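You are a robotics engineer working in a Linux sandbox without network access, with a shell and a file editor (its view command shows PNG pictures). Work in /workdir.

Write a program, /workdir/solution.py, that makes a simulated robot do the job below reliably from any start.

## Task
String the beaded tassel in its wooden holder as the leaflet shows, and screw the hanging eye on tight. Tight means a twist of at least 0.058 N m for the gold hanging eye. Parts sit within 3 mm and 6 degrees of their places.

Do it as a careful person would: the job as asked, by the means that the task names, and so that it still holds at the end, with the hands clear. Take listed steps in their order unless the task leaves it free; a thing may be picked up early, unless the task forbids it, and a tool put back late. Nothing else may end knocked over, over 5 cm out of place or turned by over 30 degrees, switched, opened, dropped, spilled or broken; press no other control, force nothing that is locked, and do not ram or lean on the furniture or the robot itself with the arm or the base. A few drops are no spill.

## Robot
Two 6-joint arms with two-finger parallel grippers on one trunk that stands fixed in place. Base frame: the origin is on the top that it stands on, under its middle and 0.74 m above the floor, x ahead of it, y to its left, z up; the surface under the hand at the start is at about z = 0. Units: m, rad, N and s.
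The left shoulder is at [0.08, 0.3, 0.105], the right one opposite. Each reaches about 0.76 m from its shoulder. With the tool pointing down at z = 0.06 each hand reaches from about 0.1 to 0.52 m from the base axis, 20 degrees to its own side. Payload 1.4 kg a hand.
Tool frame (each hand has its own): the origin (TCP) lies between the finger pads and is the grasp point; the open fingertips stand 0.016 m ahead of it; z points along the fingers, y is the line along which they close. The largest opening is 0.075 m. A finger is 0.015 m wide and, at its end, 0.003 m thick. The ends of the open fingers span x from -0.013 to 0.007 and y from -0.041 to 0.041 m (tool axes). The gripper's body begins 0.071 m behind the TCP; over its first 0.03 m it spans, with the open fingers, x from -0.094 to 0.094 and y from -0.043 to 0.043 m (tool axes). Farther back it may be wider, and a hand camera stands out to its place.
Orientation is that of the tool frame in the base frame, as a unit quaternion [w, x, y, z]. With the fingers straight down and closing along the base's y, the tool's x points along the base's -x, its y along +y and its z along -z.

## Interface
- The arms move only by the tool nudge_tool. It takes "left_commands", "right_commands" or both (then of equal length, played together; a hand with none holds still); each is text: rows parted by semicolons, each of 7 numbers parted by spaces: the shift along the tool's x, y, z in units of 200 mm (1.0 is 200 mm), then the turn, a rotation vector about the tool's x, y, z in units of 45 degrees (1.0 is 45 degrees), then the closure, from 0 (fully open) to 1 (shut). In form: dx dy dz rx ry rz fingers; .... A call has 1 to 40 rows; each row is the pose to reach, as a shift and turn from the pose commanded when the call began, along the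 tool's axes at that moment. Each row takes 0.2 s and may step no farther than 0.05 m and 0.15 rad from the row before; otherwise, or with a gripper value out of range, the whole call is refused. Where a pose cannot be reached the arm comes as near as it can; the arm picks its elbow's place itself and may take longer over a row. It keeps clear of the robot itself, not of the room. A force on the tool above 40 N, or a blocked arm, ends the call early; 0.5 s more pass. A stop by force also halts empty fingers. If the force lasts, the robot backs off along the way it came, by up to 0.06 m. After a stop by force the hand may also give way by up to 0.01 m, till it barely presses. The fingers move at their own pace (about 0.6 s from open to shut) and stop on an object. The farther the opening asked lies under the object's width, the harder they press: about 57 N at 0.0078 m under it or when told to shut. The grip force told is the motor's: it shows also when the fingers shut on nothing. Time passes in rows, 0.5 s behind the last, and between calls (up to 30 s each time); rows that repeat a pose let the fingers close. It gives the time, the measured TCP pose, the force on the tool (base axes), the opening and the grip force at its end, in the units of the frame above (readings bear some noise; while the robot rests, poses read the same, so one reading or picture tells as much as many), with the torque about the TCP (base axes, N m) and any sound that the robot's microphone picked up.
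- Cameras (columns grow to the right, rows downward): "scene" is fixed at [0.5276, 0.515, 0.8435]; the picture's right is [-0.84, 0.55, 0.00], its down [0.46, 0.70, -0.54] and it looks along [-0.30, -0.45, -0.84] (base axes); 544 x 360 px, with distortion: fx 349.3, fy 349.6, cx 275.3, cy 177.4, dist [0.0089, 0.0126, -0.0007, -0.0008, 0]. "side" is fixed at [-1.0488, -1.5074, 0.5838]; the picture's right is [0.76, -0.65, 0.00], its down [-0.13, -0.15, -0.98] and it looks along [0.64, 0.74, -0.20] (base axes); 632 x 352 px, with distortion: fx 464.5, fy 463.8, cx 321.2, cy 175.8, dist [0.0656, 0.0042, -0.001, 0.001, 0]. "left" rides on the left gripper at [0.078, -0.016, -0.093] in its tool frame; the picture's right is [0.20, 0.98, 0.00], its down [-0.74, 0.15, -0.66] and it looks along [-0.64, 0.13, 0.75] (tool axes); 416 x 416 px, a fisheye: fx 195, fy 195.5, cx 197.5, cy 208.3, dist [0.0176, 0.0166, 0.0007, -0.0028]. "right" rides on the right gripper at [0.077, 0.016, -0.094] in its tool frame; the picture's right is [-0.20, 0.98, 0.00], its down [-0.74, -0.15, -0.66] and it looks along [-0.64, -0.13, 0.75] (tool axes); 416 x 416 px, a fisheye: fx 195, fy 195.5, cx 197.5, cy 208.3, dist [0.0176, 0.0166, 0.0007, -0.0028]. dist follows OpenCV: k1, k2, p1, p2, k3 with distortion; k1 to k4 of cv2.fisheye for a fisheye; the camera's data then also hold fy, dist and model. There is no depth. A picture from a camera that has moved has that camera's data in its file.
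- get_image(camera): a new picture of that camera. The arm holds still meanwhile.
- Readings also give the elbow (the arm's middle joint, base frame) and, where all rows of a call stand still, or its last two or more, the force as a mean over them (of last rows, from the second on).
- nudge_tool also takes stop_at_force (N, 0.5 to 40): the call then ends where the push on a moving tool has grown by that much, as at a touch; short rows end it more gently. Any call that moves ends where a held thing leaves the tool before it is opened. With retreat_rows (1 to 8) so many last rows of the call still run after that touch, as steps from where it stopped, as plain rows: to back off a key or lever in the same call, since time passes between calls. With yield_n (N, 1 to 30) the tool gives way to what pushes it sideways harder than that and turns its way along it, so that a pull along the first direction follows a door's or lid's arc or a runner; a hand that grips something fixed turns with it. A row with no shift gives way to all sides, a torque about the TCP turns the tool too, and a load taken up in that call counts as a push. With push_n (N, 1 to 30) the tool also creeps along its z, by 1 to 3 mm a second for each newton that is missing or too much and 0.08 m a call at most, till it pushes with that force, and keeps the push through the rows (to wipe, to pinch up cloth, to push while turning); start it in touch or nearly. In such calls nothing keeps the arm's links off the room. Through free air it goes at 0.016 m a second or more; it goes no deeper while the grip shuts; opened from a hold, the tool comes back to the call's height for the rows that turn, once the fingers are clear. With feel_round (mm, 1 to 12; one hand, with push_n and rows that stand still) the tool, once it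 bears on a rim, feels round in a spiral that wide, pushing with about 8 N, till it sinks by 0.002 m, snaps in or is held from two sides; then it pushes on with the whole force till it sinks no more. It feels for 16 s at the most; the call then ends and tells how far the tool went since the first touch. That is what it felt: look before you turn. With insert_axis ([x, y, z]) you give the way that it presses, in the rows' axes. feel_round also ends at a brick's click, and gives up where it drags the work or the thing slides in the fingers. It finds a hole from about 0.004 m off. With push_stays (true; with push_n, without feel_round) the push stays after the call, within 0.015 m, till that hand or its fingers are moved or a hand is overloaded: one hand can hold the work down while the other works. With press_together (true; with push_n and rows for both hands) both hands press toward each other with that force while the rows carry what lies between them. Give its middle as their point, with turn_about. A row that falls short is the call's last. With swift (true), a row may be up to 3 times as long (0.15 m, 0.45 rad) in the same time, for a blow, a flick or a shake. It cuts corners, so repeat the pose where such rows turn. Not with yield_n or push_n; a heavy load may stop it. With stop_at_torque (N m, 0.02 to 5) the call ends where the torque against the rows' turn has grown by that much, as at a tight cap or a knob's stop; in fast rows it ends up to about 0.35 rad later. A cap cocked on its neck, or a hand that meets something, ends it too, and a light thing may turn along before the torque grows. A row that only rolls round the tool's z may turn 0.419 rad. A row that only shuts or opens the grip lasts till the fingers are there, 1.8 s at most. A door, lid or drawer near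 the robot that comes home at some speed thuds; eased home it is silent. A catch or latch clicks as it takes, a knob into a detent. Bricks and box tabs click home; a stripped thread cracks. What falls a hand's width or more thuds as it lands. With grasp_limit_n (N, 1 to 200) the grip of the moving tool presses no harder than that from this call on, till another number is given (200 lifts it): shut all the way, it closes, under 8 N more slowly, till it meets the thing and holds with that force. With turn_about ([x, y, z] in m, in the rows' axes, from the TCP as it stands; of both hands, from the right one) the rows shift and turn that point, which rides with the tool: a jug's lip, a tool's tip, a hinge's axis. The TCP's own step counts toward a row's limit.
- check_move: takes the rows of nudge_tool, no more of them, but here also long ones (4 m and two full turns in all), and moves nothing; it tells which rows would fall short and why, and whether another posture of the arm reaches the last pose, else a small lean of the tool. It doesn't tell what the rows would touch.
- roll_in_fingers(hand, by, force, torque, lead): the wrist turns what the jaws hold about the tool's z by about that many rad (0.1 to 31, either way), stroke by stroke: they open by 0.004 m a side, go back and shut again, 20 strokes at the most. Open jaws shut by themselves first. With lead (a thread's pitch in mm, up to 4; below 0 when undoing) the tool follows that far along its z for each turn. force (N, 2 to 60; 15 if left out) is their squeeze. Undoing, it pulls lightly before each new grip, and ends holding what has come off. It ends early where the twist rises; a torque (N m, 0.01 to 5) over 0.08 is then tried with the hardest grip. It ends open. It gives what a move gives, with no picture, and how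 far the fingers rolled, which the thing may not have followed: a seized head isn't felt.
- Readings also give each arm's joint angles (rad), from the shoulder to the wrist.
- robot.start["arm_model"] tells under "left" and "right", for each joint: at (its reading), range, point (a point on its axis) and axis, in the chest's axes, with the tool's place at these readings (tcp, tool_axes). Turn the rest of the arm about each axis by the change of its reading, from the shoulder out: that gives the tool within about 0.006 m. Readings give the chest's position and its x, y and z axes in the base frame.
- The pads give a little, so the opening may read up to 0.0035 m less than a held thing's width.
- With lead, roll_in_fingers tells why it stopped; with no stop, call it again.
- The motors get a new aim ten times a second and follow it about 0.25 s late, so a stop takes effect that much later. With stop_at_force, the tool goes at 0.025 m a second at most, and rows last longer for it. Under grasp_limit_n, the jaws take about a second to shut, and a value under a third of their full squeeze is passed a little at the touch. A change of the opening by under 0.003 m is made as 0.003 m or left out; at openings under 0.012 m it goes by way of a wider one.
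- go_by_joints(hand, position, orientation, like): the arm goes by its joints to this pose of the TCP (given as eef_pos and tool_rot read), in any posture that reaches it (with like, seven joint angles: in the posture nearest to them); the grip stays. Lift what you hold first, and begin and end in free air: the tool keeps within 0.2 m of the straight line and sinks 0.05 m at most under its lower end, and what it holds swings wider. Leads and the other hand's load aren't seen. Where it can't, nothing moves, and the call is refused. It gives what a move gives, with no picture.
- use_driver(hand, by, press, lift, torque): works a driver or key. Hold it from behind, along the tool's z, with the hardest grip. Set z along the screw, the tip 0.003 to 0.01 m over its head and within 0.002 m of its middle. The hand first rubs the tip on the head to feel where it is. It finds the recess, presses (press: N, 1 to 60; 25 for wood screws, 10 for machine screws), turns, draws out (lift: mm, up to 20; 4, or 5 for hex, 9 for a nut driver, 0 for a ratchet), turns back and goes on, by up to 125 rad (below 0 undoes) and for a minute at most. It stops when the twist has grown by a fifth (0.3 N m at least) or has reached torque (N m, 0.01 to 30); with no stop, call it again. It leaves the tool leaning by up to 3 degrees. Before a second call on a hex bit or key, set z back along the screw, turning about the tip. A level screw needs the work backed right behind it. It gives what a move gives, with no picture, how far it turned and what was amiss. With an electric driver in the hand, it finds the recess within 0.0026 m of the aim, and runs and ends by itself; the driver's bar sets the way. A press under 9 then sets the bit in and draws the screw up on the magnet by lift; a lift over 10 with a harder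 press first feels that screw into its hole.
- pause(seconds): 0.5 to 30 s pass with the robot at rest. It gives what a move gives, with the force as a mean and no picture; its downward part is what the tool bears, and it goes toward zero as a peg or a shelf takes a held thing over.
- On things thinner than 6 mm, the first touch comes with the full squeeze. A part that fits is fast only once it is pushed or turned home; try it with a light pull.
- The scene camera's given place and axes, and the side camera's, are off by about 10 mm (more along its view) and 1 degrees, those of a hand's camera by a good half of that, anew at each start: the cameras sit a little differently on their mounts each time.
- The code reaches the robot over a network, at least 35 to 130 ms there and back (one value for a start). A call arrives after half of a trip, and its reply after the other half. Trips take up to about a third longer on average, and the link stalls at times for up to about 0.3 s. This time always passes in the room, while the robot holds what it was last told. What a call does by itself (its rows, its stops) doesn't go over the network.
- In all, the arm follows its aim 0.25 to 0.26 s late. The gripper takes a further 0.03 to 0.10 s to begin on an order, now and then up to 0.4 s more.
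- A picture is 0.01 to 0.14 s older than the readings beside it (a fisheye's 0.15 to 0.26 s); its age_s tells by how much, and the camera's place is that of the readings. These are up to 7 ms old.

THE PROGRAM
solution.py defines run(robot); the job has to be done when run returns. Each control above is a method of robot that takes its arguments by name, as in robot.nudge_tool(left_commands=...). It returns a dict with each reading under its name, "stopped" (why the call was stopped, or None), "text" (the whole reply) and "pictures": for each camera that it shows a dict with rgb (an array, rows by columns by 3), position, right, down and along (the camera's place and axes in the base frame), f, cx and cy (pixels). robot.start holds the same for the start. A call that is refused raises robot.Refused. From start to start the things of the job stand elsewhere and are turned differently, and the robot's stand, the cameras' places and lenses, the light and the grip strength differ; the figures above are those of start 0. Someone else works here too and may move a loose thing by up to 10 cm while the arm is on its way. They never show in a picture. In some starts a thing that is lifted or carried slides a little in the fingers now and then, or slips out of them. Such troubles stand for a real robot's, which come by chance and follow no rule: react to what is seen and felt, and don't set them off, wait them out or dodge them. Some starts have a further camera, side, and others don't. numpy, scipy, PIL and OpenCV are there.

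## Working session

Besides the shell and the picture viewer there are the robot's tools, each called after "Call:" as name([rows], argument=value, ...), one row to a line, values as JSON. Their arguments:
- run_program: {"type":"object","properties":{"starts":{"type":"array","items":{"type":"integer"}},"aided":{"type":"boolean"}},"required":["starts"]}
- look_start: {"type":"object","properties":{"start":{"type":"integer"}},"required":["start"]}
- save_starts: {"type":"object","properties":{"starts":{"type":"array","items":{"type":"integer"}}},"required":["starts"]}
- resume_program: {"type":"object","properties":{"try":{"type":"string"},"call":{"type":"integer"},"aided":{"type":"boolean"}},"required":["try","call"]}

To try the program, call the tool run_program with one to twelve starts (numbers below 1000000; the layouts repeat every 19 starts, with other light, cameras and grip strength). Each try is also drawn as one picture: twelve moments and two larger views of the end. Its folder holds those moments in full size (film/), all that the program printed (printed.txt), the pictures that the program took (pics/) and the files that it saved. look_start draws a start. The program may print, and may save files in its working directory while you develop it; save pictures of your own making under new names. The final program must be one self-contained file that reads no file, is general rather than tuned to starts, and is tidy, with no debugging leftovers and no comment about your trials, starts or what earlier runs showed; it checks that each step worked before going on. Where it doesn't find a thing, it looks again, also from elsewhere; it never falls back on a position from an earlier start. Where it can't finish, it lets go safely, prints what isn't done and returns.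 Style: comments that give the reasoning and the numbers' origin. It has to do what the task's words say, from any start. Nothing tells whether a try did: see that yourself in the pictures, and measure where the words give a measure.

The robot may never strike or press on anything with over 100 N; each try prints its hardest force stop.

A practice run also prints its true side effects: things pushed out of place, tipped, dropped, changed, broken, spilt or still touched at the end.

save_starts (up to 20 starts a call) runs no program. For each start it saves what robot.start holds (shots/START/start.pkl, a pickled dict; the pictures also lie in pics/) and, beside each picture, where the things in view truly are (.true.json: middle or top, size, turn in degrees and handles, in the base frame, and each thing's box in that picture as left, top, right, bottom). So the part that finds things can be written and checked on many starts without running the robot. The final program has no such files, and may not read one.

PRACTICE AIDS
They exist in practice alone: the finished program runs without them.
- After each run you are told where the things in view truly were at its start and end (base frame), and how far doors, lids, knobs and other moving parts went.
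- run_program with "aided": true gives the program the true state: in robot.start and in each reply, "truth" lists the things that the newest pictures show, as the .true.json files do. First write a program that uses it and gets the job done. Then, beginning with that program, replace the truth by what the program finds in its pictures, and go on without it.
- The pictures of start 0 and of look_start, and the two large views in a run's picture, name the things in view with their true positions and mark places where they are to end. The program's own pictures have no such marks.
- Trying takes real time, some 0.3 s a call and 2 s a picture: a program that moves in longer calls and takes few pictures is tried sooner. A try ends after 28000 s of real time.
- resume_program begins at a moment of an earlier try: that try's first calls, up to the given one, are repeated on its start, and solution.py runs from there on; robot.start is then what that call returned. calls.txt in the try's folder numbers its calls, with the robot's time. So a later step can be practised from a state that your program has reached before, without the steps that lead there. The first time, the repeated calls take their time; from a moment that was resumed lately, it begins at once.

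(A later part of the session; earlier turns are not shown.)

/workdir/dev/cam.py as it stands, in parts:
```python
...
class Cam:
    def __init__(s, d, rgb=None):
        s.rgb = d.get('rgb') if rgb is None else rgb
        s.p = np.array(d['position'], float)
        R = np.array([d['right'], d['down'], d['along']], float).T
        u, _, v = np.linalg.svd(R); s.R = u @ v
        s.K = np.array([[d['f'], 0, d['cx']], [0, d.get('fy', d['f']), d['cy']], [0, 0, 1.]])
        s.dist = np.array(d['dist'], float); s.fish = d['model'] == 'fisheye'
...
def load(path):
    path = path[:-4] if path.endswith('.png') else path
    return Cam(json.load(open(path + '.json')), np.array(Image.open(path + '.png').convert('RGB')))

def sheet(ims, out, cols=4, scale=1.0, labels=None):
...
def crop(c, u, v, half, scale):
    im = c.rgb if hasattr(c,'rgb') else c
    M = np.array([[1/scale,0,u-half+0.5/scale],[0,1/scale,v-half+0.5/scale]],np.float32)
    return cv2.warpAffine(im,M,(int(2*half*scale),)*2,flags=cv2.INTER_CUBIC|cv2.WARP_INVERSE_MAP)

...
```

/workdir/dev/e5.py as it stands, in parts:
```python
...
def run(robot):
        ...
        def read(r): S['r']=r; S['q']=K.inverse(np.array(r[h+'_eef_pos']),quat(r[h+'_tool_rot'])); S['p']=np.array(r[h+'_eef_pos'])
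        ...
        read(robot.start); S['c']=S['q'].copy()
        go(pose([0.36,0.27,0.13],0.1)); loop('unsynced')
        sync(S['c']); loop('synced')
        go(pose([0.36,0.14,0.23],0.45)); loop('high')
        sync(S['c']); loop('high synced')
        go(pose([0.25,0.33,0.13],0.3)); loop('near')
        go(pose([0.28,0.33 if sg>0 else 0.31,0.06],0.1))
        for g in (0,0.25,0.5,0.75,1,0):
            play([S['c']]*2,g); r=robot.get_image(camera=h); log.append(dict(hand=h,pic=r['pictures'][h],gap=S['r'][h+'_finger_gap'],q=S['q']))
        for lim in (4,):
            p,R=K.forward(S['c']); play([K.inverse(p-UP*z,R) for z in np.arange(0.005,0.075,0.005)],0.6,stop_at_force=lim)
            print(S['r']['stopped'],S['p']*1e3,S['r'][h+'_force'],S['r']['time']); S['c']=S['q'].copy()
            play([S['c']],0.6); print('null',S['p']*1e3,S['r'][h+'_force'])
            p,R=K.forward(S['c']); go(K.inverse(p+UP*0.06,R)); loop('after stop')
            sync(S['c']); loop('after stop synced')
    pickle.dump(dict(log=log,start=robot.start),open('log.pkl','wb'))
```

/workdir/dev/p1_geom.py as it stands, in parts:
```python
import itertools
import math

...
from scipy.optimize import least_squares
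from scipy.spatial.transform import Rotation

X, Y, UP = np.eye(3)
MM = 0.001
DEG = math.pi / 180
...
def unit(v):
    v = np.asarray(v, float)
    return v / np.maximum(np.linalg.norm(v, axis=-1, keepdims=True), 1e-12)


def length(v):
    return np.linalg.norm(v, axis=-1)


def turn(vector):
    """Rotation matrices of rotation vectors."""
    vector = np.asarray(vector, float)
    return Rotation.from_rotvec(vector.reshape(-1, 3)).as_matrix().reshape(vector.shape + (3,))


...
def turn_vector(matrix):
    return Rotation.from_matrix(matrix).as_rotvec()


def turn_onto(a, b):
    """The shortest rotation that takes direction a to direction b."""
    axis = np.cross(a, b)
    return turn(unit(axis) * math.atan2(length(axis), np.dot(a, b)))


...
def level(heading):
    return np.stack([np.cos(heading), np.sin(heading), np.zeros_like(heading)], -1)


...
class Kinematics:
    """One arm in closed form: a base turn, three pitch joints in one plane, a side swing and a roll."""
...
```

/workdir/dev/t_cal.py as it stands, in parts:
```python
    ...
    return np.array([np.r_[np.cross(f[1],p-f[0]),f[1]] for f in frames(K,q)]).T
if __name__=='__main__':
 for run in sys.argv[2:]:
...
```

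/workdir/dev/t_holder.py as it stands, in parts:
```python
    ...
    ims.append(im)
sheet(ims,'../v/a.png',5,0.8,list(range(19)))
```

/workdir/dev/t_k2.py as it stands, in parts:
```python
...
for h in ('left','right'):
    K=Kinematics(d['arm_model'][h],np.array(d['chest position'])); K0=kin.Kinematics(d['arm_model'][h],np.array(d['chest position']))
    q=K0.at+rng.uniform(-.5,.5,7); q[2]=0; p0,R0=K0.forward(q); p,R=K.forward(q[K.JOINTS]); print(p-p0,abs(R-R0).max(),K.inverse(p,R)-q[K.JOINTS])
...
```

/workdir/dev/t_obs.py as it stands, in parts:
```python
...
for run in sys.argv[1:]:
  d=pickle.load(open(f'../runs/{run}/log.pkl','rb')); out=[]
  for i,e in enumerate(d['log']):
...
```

```bash
cd /workdir/dev
cat > p2_view.py <<'EOF'
# ---------------------------------------------------------------- pictures

# Weights on red, green and blue, each taken relative to the table's. Those of the four hues add up to zero,
# so shadows, paper and the grey fingers vanish in them.
TINTS = {"gold": (0.5, 0.5, -1), "red": (1, -0.5, -0.5), "green": (-1, 1, 0), "wood": (1, 0, -1),
         "white": (1 / 3, 1 / 3, 1 / 3), "black": (-1 / 3, -1 / 3, -1 / 3)}
LENS_CIRCLE = 222  # px from the middle of a fisheye picture; it is black farther out


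class Piece:
    """A convex piece of a thing: the hull of some points. An edge between two `cut` points is no real edge."""

    def __init__(self, points, tint=None, cut=None):
        self.points, self.tint = np.asarray(points, float), tint
        self.cut = np.zeros(len(self.points), bool) if cut is None else np.asarray(cut)

    @functools.cached_property
    def faces(self):
        return np.unique(ConvexHull(self.points).equations.round(6), axis=0)

    def distance(self, points):
        """The distance from the piece, or a little less; below zero inside."""
        return (points @ self.faces[:, :3].T + self.faces[:, 3]).max(-1)

    def blocks(self, eye, points, margin):
        """Whether the lines of sight to the points pass within the margin of the piece."""
        start = self.faces[:, :3] @ eye + self.faces[:, 3] - margin
        rate = (points - eye) @ self.faces[:, :3].T
        cross = -start / np.where(abs(rate) < 1e-12, 1e-12, rate)
        return np.where(rate < 0, cross, 0).max(-1) < np.minimum(np.where(rate < 0, 1, cross).min(-1), 1)


def revolve(profile, tint=None, count=48):
    """A turned piece from its (radius, height) pairs in mm."""
    ring = level(np.arange(count) * 2 * math.pi / count)
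    return Piece(np.concatenate([(radius * ring + height * UP) * MM for radius, height in profile]), tint)


def block(*layers, tint=None):
    """A piece through rectangles (z, x from, x to, y from, y to) in mm."""
    return Piece([[x * MM, y * MM, z * MM] for z, *span in layers for x in span[:2] for y in span[2:]], tint)


@dataclass
class Pose:
    at: np.ndarray
    axes: np.ndarray = field(default_factory=lambda: np.eye(3))

    def __call__(self, points):
        return np.asarray(points) @ self.axes.T + self.at

    def __matmul__(self, other):
        return Pose(self(other.at), self.axes @ other.axes)

    def local(self, points):
        return (points - self.at) @ self.axes

    def inverse(self):
        return Pose(-self.at @ self.axes, self.axes.T)

    def shifted(self, shift):
        return Pose(self.at + shift, self.axes)


@dataclass
class Fit:
    pose: Pose
    support: float  # the share of the visible outline that lies on an edge in the picture
    seen: float  # the share of the outline that is not hidden
    spread: np.ndarray  # covariance of the shift and the turn


class View:
    """A picture with its camera. Colours are relative to the table's, which cancels light and colour cast."""

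    def __init__(self, picture):
        axes = np.array([picture["right"], picture["down"], picture["along"]]).T
        self.camera = Pose(np.array(picture["position"], float), Rotation.from_matrix(axes).as_matrix())
        self.focal = np.array([picture["f"], picture.get("fy", picture["f"])])
        self.middle = np.array([picture["cx"], picture["cy"]])
        self.fisheye = picture.get("model") == "fisheye"
        self.terms = np.array(picture.get("dist", (0, 0)))[:4 if self.fisheye else 2]
        self.blockers = []  # (pose, pieces) of the hands
        rgb = picture["rgb"].astype(np.float32)
        self.size = np.array(rgb.shape[1::-1])
        self.image = rgb / self.table_colour(rgb)

    def table_colour(self, rgb):
        # The middle of the table is in front of the leaflet and short of the next bench at every stand.
        pixels = np.mgrid[0:self.size[0]:4, 0:self.size[1] // (2 if self.fisheye else 1):4].reshape(2, -1).T
        spots, colours = self.on_level(pixels, 0.0), rgb[pixels[:, 1], pixels[:, 0]]
        lit = self.inside(pixels) & (colours.min(1) > 45)
        table = lit & (abs(spots[:, 0] - 0.22) < 0.22) & (abs(spots[:, 1]) < 0.42)
        return np.median(colours[table if table.sum() > 100 else lit], axis=0)

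    def stretch(self, radius):
        return 1 + sum(term * radius ** (2 * k + 2) for k, term in enumerate(self.terms))

    def project(self, points):
        local = self.camera.local(points)
        side = np.maximum(length(local[..., :2]), 1e-12)
        angle = np.minimum(np.arctan2(side, local[..., 2]), 1.5)
        radius = angle if self.fisheye else np.tan(angle)
        return local[..., :2] * (radius * self.stretch(radius) / side)[..., None] * self.focal + self.middle

    def rays(self, pixels):
        flat = (pixels - self.middle) / self.focal
        radius = length(flat)
        for _ in range(5):
            radius = length(flat) / self.stretch(radius)
        angle = (radius if self.fisheye else np.arctan(radius))[..., None]
        return np.concatenate([unit(flat) * np.sin(angle), np.cos(angle)], -1) @ self.camera.axes.T

    def on_level(self, pixels, height):
        rays = self.rays(pixels)
        return self.camera.at + rays * ((height - self.camera.at[2]) / np.minimum(rays[..., 2:], -1e-3))

    def inside(self, pixels):
        framed = ((pixels > 2) & (pixels < self.size - 3)).all(-1)
        return framed & (length(pixels - self.middle) < LENS_CIRCLE) if self.fisheye else framed

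    def visible(self, points, margin=1.0 * MM):
        clear = self.inside(self.project(points))
        for pose, pieces in self.blockers:
            for piece in pieces:
                clear &= ~piece.blocks(pose.local(self.camera.at), pose.local(points), margin)
        return clear

    def tint(self, name):
        return self.image @ np.float32(TINTS[name])

    def sample(self, plane, pixels):
        grid = np.float32(pixels).reshape(len(pixels), -1, 2)
        values = cv2.remap(plane, grid, None, cv2.INTER_CUBIC, borderMode=cv2.BORDER_REPLICATE)
        return values.reshape(pixels.shape[:-1] + plane.shape[2:])

    def outline(self, shape, pose):
        """Points on a thing's outline (in its own frame), their outward normals in the picture and their tints."""
        sight = unit(pose(np.mean([piece.points.mean(0) for piece in shape], 0)) - self.camera.at)
        frame = turn_onto(UP, sight)

        def flatten(points):
            local = (pose(points) - self.camera.at) @ frame
            return local[:, :2] / np.maximum(local[:, 2:], 1e-3) * self.focal[0]

        flats = [flatten(piece.points) for piece in shape]
        hulls = [cv2.convexHull(np.float32(flat), returnPoints=False).ravel() for flat in flats]
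        points, along, tints = [], [], []
        for piece, flat, hull in zip(shape, flats, hulls):
            ring = np.append(hull, hull[0])
            run = np.append(0, np.cumsum(length(np.diff(flat[ring], axis=0))))
            count = int(np.clip(run[-1] / 2, 24, 140))  # a point every second pixel
            steps = (np.arange(count) + 0.5) * run[-1] / count
            k = np.searchsorted(run, steps) - 1
            edge = piece.points[ring[k + 1]] - piece.points[ring[k]]
            spots = piece.points[ring[k]] + edge * ((steps - run[k]) / (run[k + 1] - run[k]))[:, None]
            keep = ~(piece.cut[ring[k]] & piece.cut[ring[k + 1]]) & (piece.tint is not None)
            for other, other_flat, other_hull in zip(shape, flats, hulls):
                if other is not piece:
                    corners = other_flat[other_hull]
                    inward = unit(np.roll(corners, -1, 0) - corners)[:, ::-1] * (-1, 1)
                    keep &= ((flatten(spots)[:, None] - corners) * inward).sum(-1).min(1) < -1
            points.append(spots[keep])
            along.append(unit(edge[keep]))
            tints += [piece.tint] * keep.sum()
        points = np.concatenate(points)
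        step = unit(self.project(pose(points + 1e-4 * np.concatenate(along))) - self.project(pose(points)))
        return points, step[:, ::-1] * (1, -1), np.array(tints)

    def edges(self, plane, pixels, normals, reach):
        """How far along each normal the steepest fall of the plane lies (px), and how steep it is."""
        steps = np.arange(-reach - 1, reach + 1.01, 0.5)
        lines = pixels[:, None] + steps[:, None] * normals[:, None]
        beside = normals[:, None, ::-1] * (0.8, -0.8)
        profile = sum(self.sample(plane, lines + k * beside) for k in (-1, 0, 1)) / 3
        fall = profile[:, :-4] - profile[:, 4:]
        top = fall[:, 1:-1].argmax(1) + 1
        before, peak, after = (fall[np.arange(len(fall)), top + k] for k in (-1, 0, 1))
        real = (peak > before) & (peak > after) & (peak > 0)
        offset = steps[top + 2] + 0.25 * (before - after) / np.where(real, before - 2 * peak + after, -1)
        return offset, np.where(real, peak, 0)

    def fit(self, shape, guess, shift, tilt, reaches=(5, 3, 2, 2)):
        """Lay a thing's outline on the picture's edges. shift and tilt: how far the guess may be off, per axis."""
        # A seventh unknown lets blur widen or narrow the whole outline by a fifth of a pixel or so.
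        prior = np.diag(np.concatenate([np.ones(3) * shift, np.ones(3) * tilt, [0.2]]) ** -2.0)
        planes = {piece.tint: self.tint(piece.tint) for piece in shape if piece.tint}
        pose, total = guess, np.zeros(7)
        for reach in reaches:
            points, normals, tints = self.outline(shape, pose)
            clear = self.visible(pose(points))
            if clear.sum() < 6:
                return Fit(guess, 0.0, 0.0, np.linalg.inv(prior)[:6, :6])
            spots, normals, tints = pose(points[clear]), normals[clear], tints[clear]
            pixels = self.project(spots)
            offset, firm = np.zeros(len(spots)), np.zeros(len(spots))
            for name in set(tints):
                own = tints == name
                offset[own], steep = self.edges(planes[name], pixels[own], normals[own], reach)
                firm[own] = steep > max(0.3 * np.percentile(steep, 75), 0.03)
            slide = np.stack([((self.project(spots + 1e-5 * e) - pixels) * normals).sum(1) / 1e-5
                              for e in np.eye(3)], -1)
            rates = np.column_stack([slide, np.cross(spots - pose.at, slide), np.ones(len(spots))])
            offset -= total[6]
            step = np.zeros(7)
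            for scale in (reach, reach / 2, 0.8, 0.5, 0.5):
                # Neighbouring points share their noise, so each counts as good to half a pixel only.
                weight = firm / (1 + ((offset - rates @ step) / scale) ** 2) / 0.5 ** 2
                knowledge = rates.T * weight @ rates + prior
                step = np.linalg.solve(knowledge, rates.T * weight @ offset - prior @ total)
            total += step
            pose = Pose(guess.at + total[:3], turn(total[3:6]) @ guess.axes)
        support = (firm * (abs(offset - rates @ step) < 0.8)).mean()
        return Fit(pose, support, clear.mean(), np.linalg.inv(knowledge)[:6, :6])


EOF
sed -i 's/^import itertools$/import functools\nimport itertools/; s/^import math$/import math\nfrom dataclasses import dataclass, field/; s/^from scipy.spatial.transform/from scipy.spatial import ConvexHull\nfrom scipy.spatial.transform/' p1_geom.py
cat > dv.py <<'EOF'
import glob,json,pickle,os,sys
for _f in sorted(glob.glob('/workdir/dev/p[0-9]_*.py')): exec(compile(open(_f).read(),_f,'exec'))
from cam import sheet,crop,plot
from PIL import Image
np.set_printoptions(precision=2,suppress=True,linewidth=190)
def pic(path):
    path=path[:-4] if path.endswith('.png') else path
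    d=json.load(open(path+'.json')); d['rgb']=np.array(Image.open(path+'.png').convert('RGB')); return d
def show(v,items,centre=None,half=40,scale=5,gain=130):
    """items: list of (shape,pose) or arrays of points"""
    im=(np.clip(v.image*gain/255,0,1)**0.8*255).astype(np.uint8)
    if centre is None: centre=v.project(items[0][1].at)
    elif len(centre)==3: centre=v.project(np.array(centre))
    out=crop(im,centre[0],centre[1],half,scale); cols=[(0,255,255),(255,0,255),(0,255,0),(255,128,0)]
    for k,it in enumerate(items):
        if isinstance(it,tuple):
            sh=[Piece(p.points,p.tint or 'black',p.cut) for p in it[0]]
            P=it[1](v.outline(sh,it[1])[0])
        else: P=np.atleast_2d(it)
        if not len(P): continue
        vis=v.visible(P)
        for u,ok in zip((v.project(P)-centre+half)*scale-0.5,vis):
            if abs(u).max()<5000: cv2.circle(out,tuple(np.round(u*4).astype(int)),4 if ok else 0,cols[k%4] if ok else (255,255,0),-1,cv2.LINE_AA,2)
    return out
EOF
cat > t_fing.py <<'EOF'
from dv import *
data=[]
for s in range(19):
    st=pickle.load(open(f'../shots/{s}/start.pkl','rb'))
    for h in ('left','right'):
        K=Kinematics(st['arm_model'][h],np.array(st['chest position'])); v=View(st['pictures'][h]); data.append((h,[(v,Pose(K.tcp,K.axes),0.075)]))
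for h in ('left','right'):
    M=[(d[0][1].inverse()@d[0][0].camera) for hh,d in data if hh==h]
    print(h,np.mean([m.at for m in M],0)*1e3,np.std([m.at for m in M],0)*1e3,np.degrees(np.std([turn_vector(m.axes@M[0].axes.T) for m in M],0)))
    globals()['mount_'+h]=Pose(np.mean([m.at for m in M],0),Rotation.from_matrix([m.axes for m in M]).mean().as_matrix())
ser=[]
for run in ('007_start10','007_start67'):
    lg=pickle.load(open(f'../runs/{run}/log.pkl','rb'))['log']
    for h in ('left','right'):
        vs=[(View(e['pic']),e['gap']) for e in lg if e['hand']==h]
        ser.append((h,[(v,v.camera@globals()['mount_'+h].inverse(),g) for v,g in vs]))
def tips(gap,x):
    xa,xb,t0,xc,xd,t1=x; out=[]
    for sg in (1,-1):
        g=gap*500; p=block((16,xa,xb,sg*g,sg*(g+t0)),(0,xc,xd,sg*g,sg*(g+t1)),tint='black'); p.cut[4:]=True; out.append(p)
    return out
if __name__=='__main__':
  x=np.array([-1,4,2.5,-10,6,7.])
  for it in range(4):
    rows=[]; fits=[]
    for h,d in data+ser:
        v,P,g=d[0]; f=v.fit(tips(g,x),P,6*MM,0.6*DEG,(14,8,4,2,2)); corr=P.inverse()@f.pose; fits.append((f,corr))
        if f.support<0.75: continue
        for v,P,g in d:
            pose=P@corr; sh=tips(g,x); M,N,_=v.outline(sh,pose); px=v.project(pose(M)); off,st=v.edges(v.tint('black'),px,N,2.5); rows.append((len(fits)-1,v,pose,g,(px+N*off[:,None])[st>0.15],len(d)>1))
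    ids=sorted({r[0] for r in rows}); 
    def res(p):
        out=[]
        for i,v,pose,g,E,w in rows:
            po=pose.shifted(pose.axes@p[6+3*ids.index(i):9+3*ids.index(i)]*MM); hs=[cv2.convexHull(np.float32(v.project(po(q.points))*100)) for q in tips(g,p[:6])]
            out+=[max(cv2.pointPolygonTest(hh,tuple(np.float32(e*100)),True) for hh in hs)/100*(3 if w else 1) for e in E[::2]]
        sh=np.array([fits[i][1]([0,0,0.012])*1e3-[0,0,12] for i in ids])+p[6:].reshape(-1,3)
        return np.r_[out,sh.ravel()/3.5*0.5,(p[:6]-[-1,5,3,-12,7,7])*0.1]
    if it<3:
        s=least_squares(res,np.r_[x,np.zeros(3*len(ids))]+0.0,loss='soft_l1',f_scale=0.4,jac=lambda p:np.array([(res(p+0.05*e)-r0)/0.05 for r0 in [res(p)] for e in np.eye(len(p))]).T,max_nfev=6); x=s.x[:6]
    sh=np.array([c([0,0,0.012])*1e3-[0,0,12] for f,c in fits if f.support>0.75]); print(x,len(ids),sh.mean(0),sh.std(0),np.median([f.support for f,c in fits]))
  ims=[]
  for (h,d),(f,corr) in zip(ser[:2],fits[38:]):
    for v,P,g in d[:5:2]: ims.append(show(v,[(tips(g,x),P@corr)],centre=(P@corr)([0,0,0.008]),half=66,scale=4)[130:400])
  sheet(ims,'../v/a.png',3)
EOF
time python3 t_fing.py
```

```text
left [ 77.43 -16.   -92.89] [0.6  0.59 0.2 ] [0.04 0.06 0.06]
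right [ 77.31  15.98 -93.55] [1.22 1.02 1.3 ] [0.04 0.06 0.06]Traceback (most recent call last):
  File "/workdir/dev/t_fing.py", line 40, in <module>
    s=least_squares(res,np.r_[x,np.zeros(3*len(ids))]+0.0,loss='soft_l1',f_scale=0.4,jac=lambda p:np.array([(res(p+0.05*e)-r0)/0.05 for r0 in [res(p)] for e in np.eye(len(p))]).T,max_nfev=6); x=s.x[:6]
    return func(*args, **kwargs)
    vector_fun = VectorFunction(
        fun_wrapped,
    ...<6 lines>...
        workers=workers
    )
    self._update_fun()
    ~~~~~~~~~~~~~~~~^^
    self.f = self.fun_wrapped(xp_copy(self.x))
             ~~~~~~~~~~~~~~~~^^^^^^^^^^^^^^^^^
    return np.atleast_1d(self.fun(x))
                         ~~~~~~~~^^^
    return self.f(x, *self.args, **self.kwargs)
           ~~~~~~^^^^^^^^^^^^^^^^^^^^^^^^^^^^^^
  File "/workdir/dev/t_fing.py", line 37, in res
    sh=np.array([fits[i][1]([0,0,0.012])*1e3-[0,0,12] for i in ids])+p[6:].reshape(-1,3)
       ~~~~~~~~~~~~~~~~~~~~~~~~~~~~~~~~~~~~~~~~~~~~~~~~~~~~~~~~~~~~~^~~~~~~~~~~~~~~~~~~~
ValueError: operands could not be broadcast together with shapes (0,) (0,3) 

real	0m1.337s
user	0m1.054s
sys	0m0.195s
```

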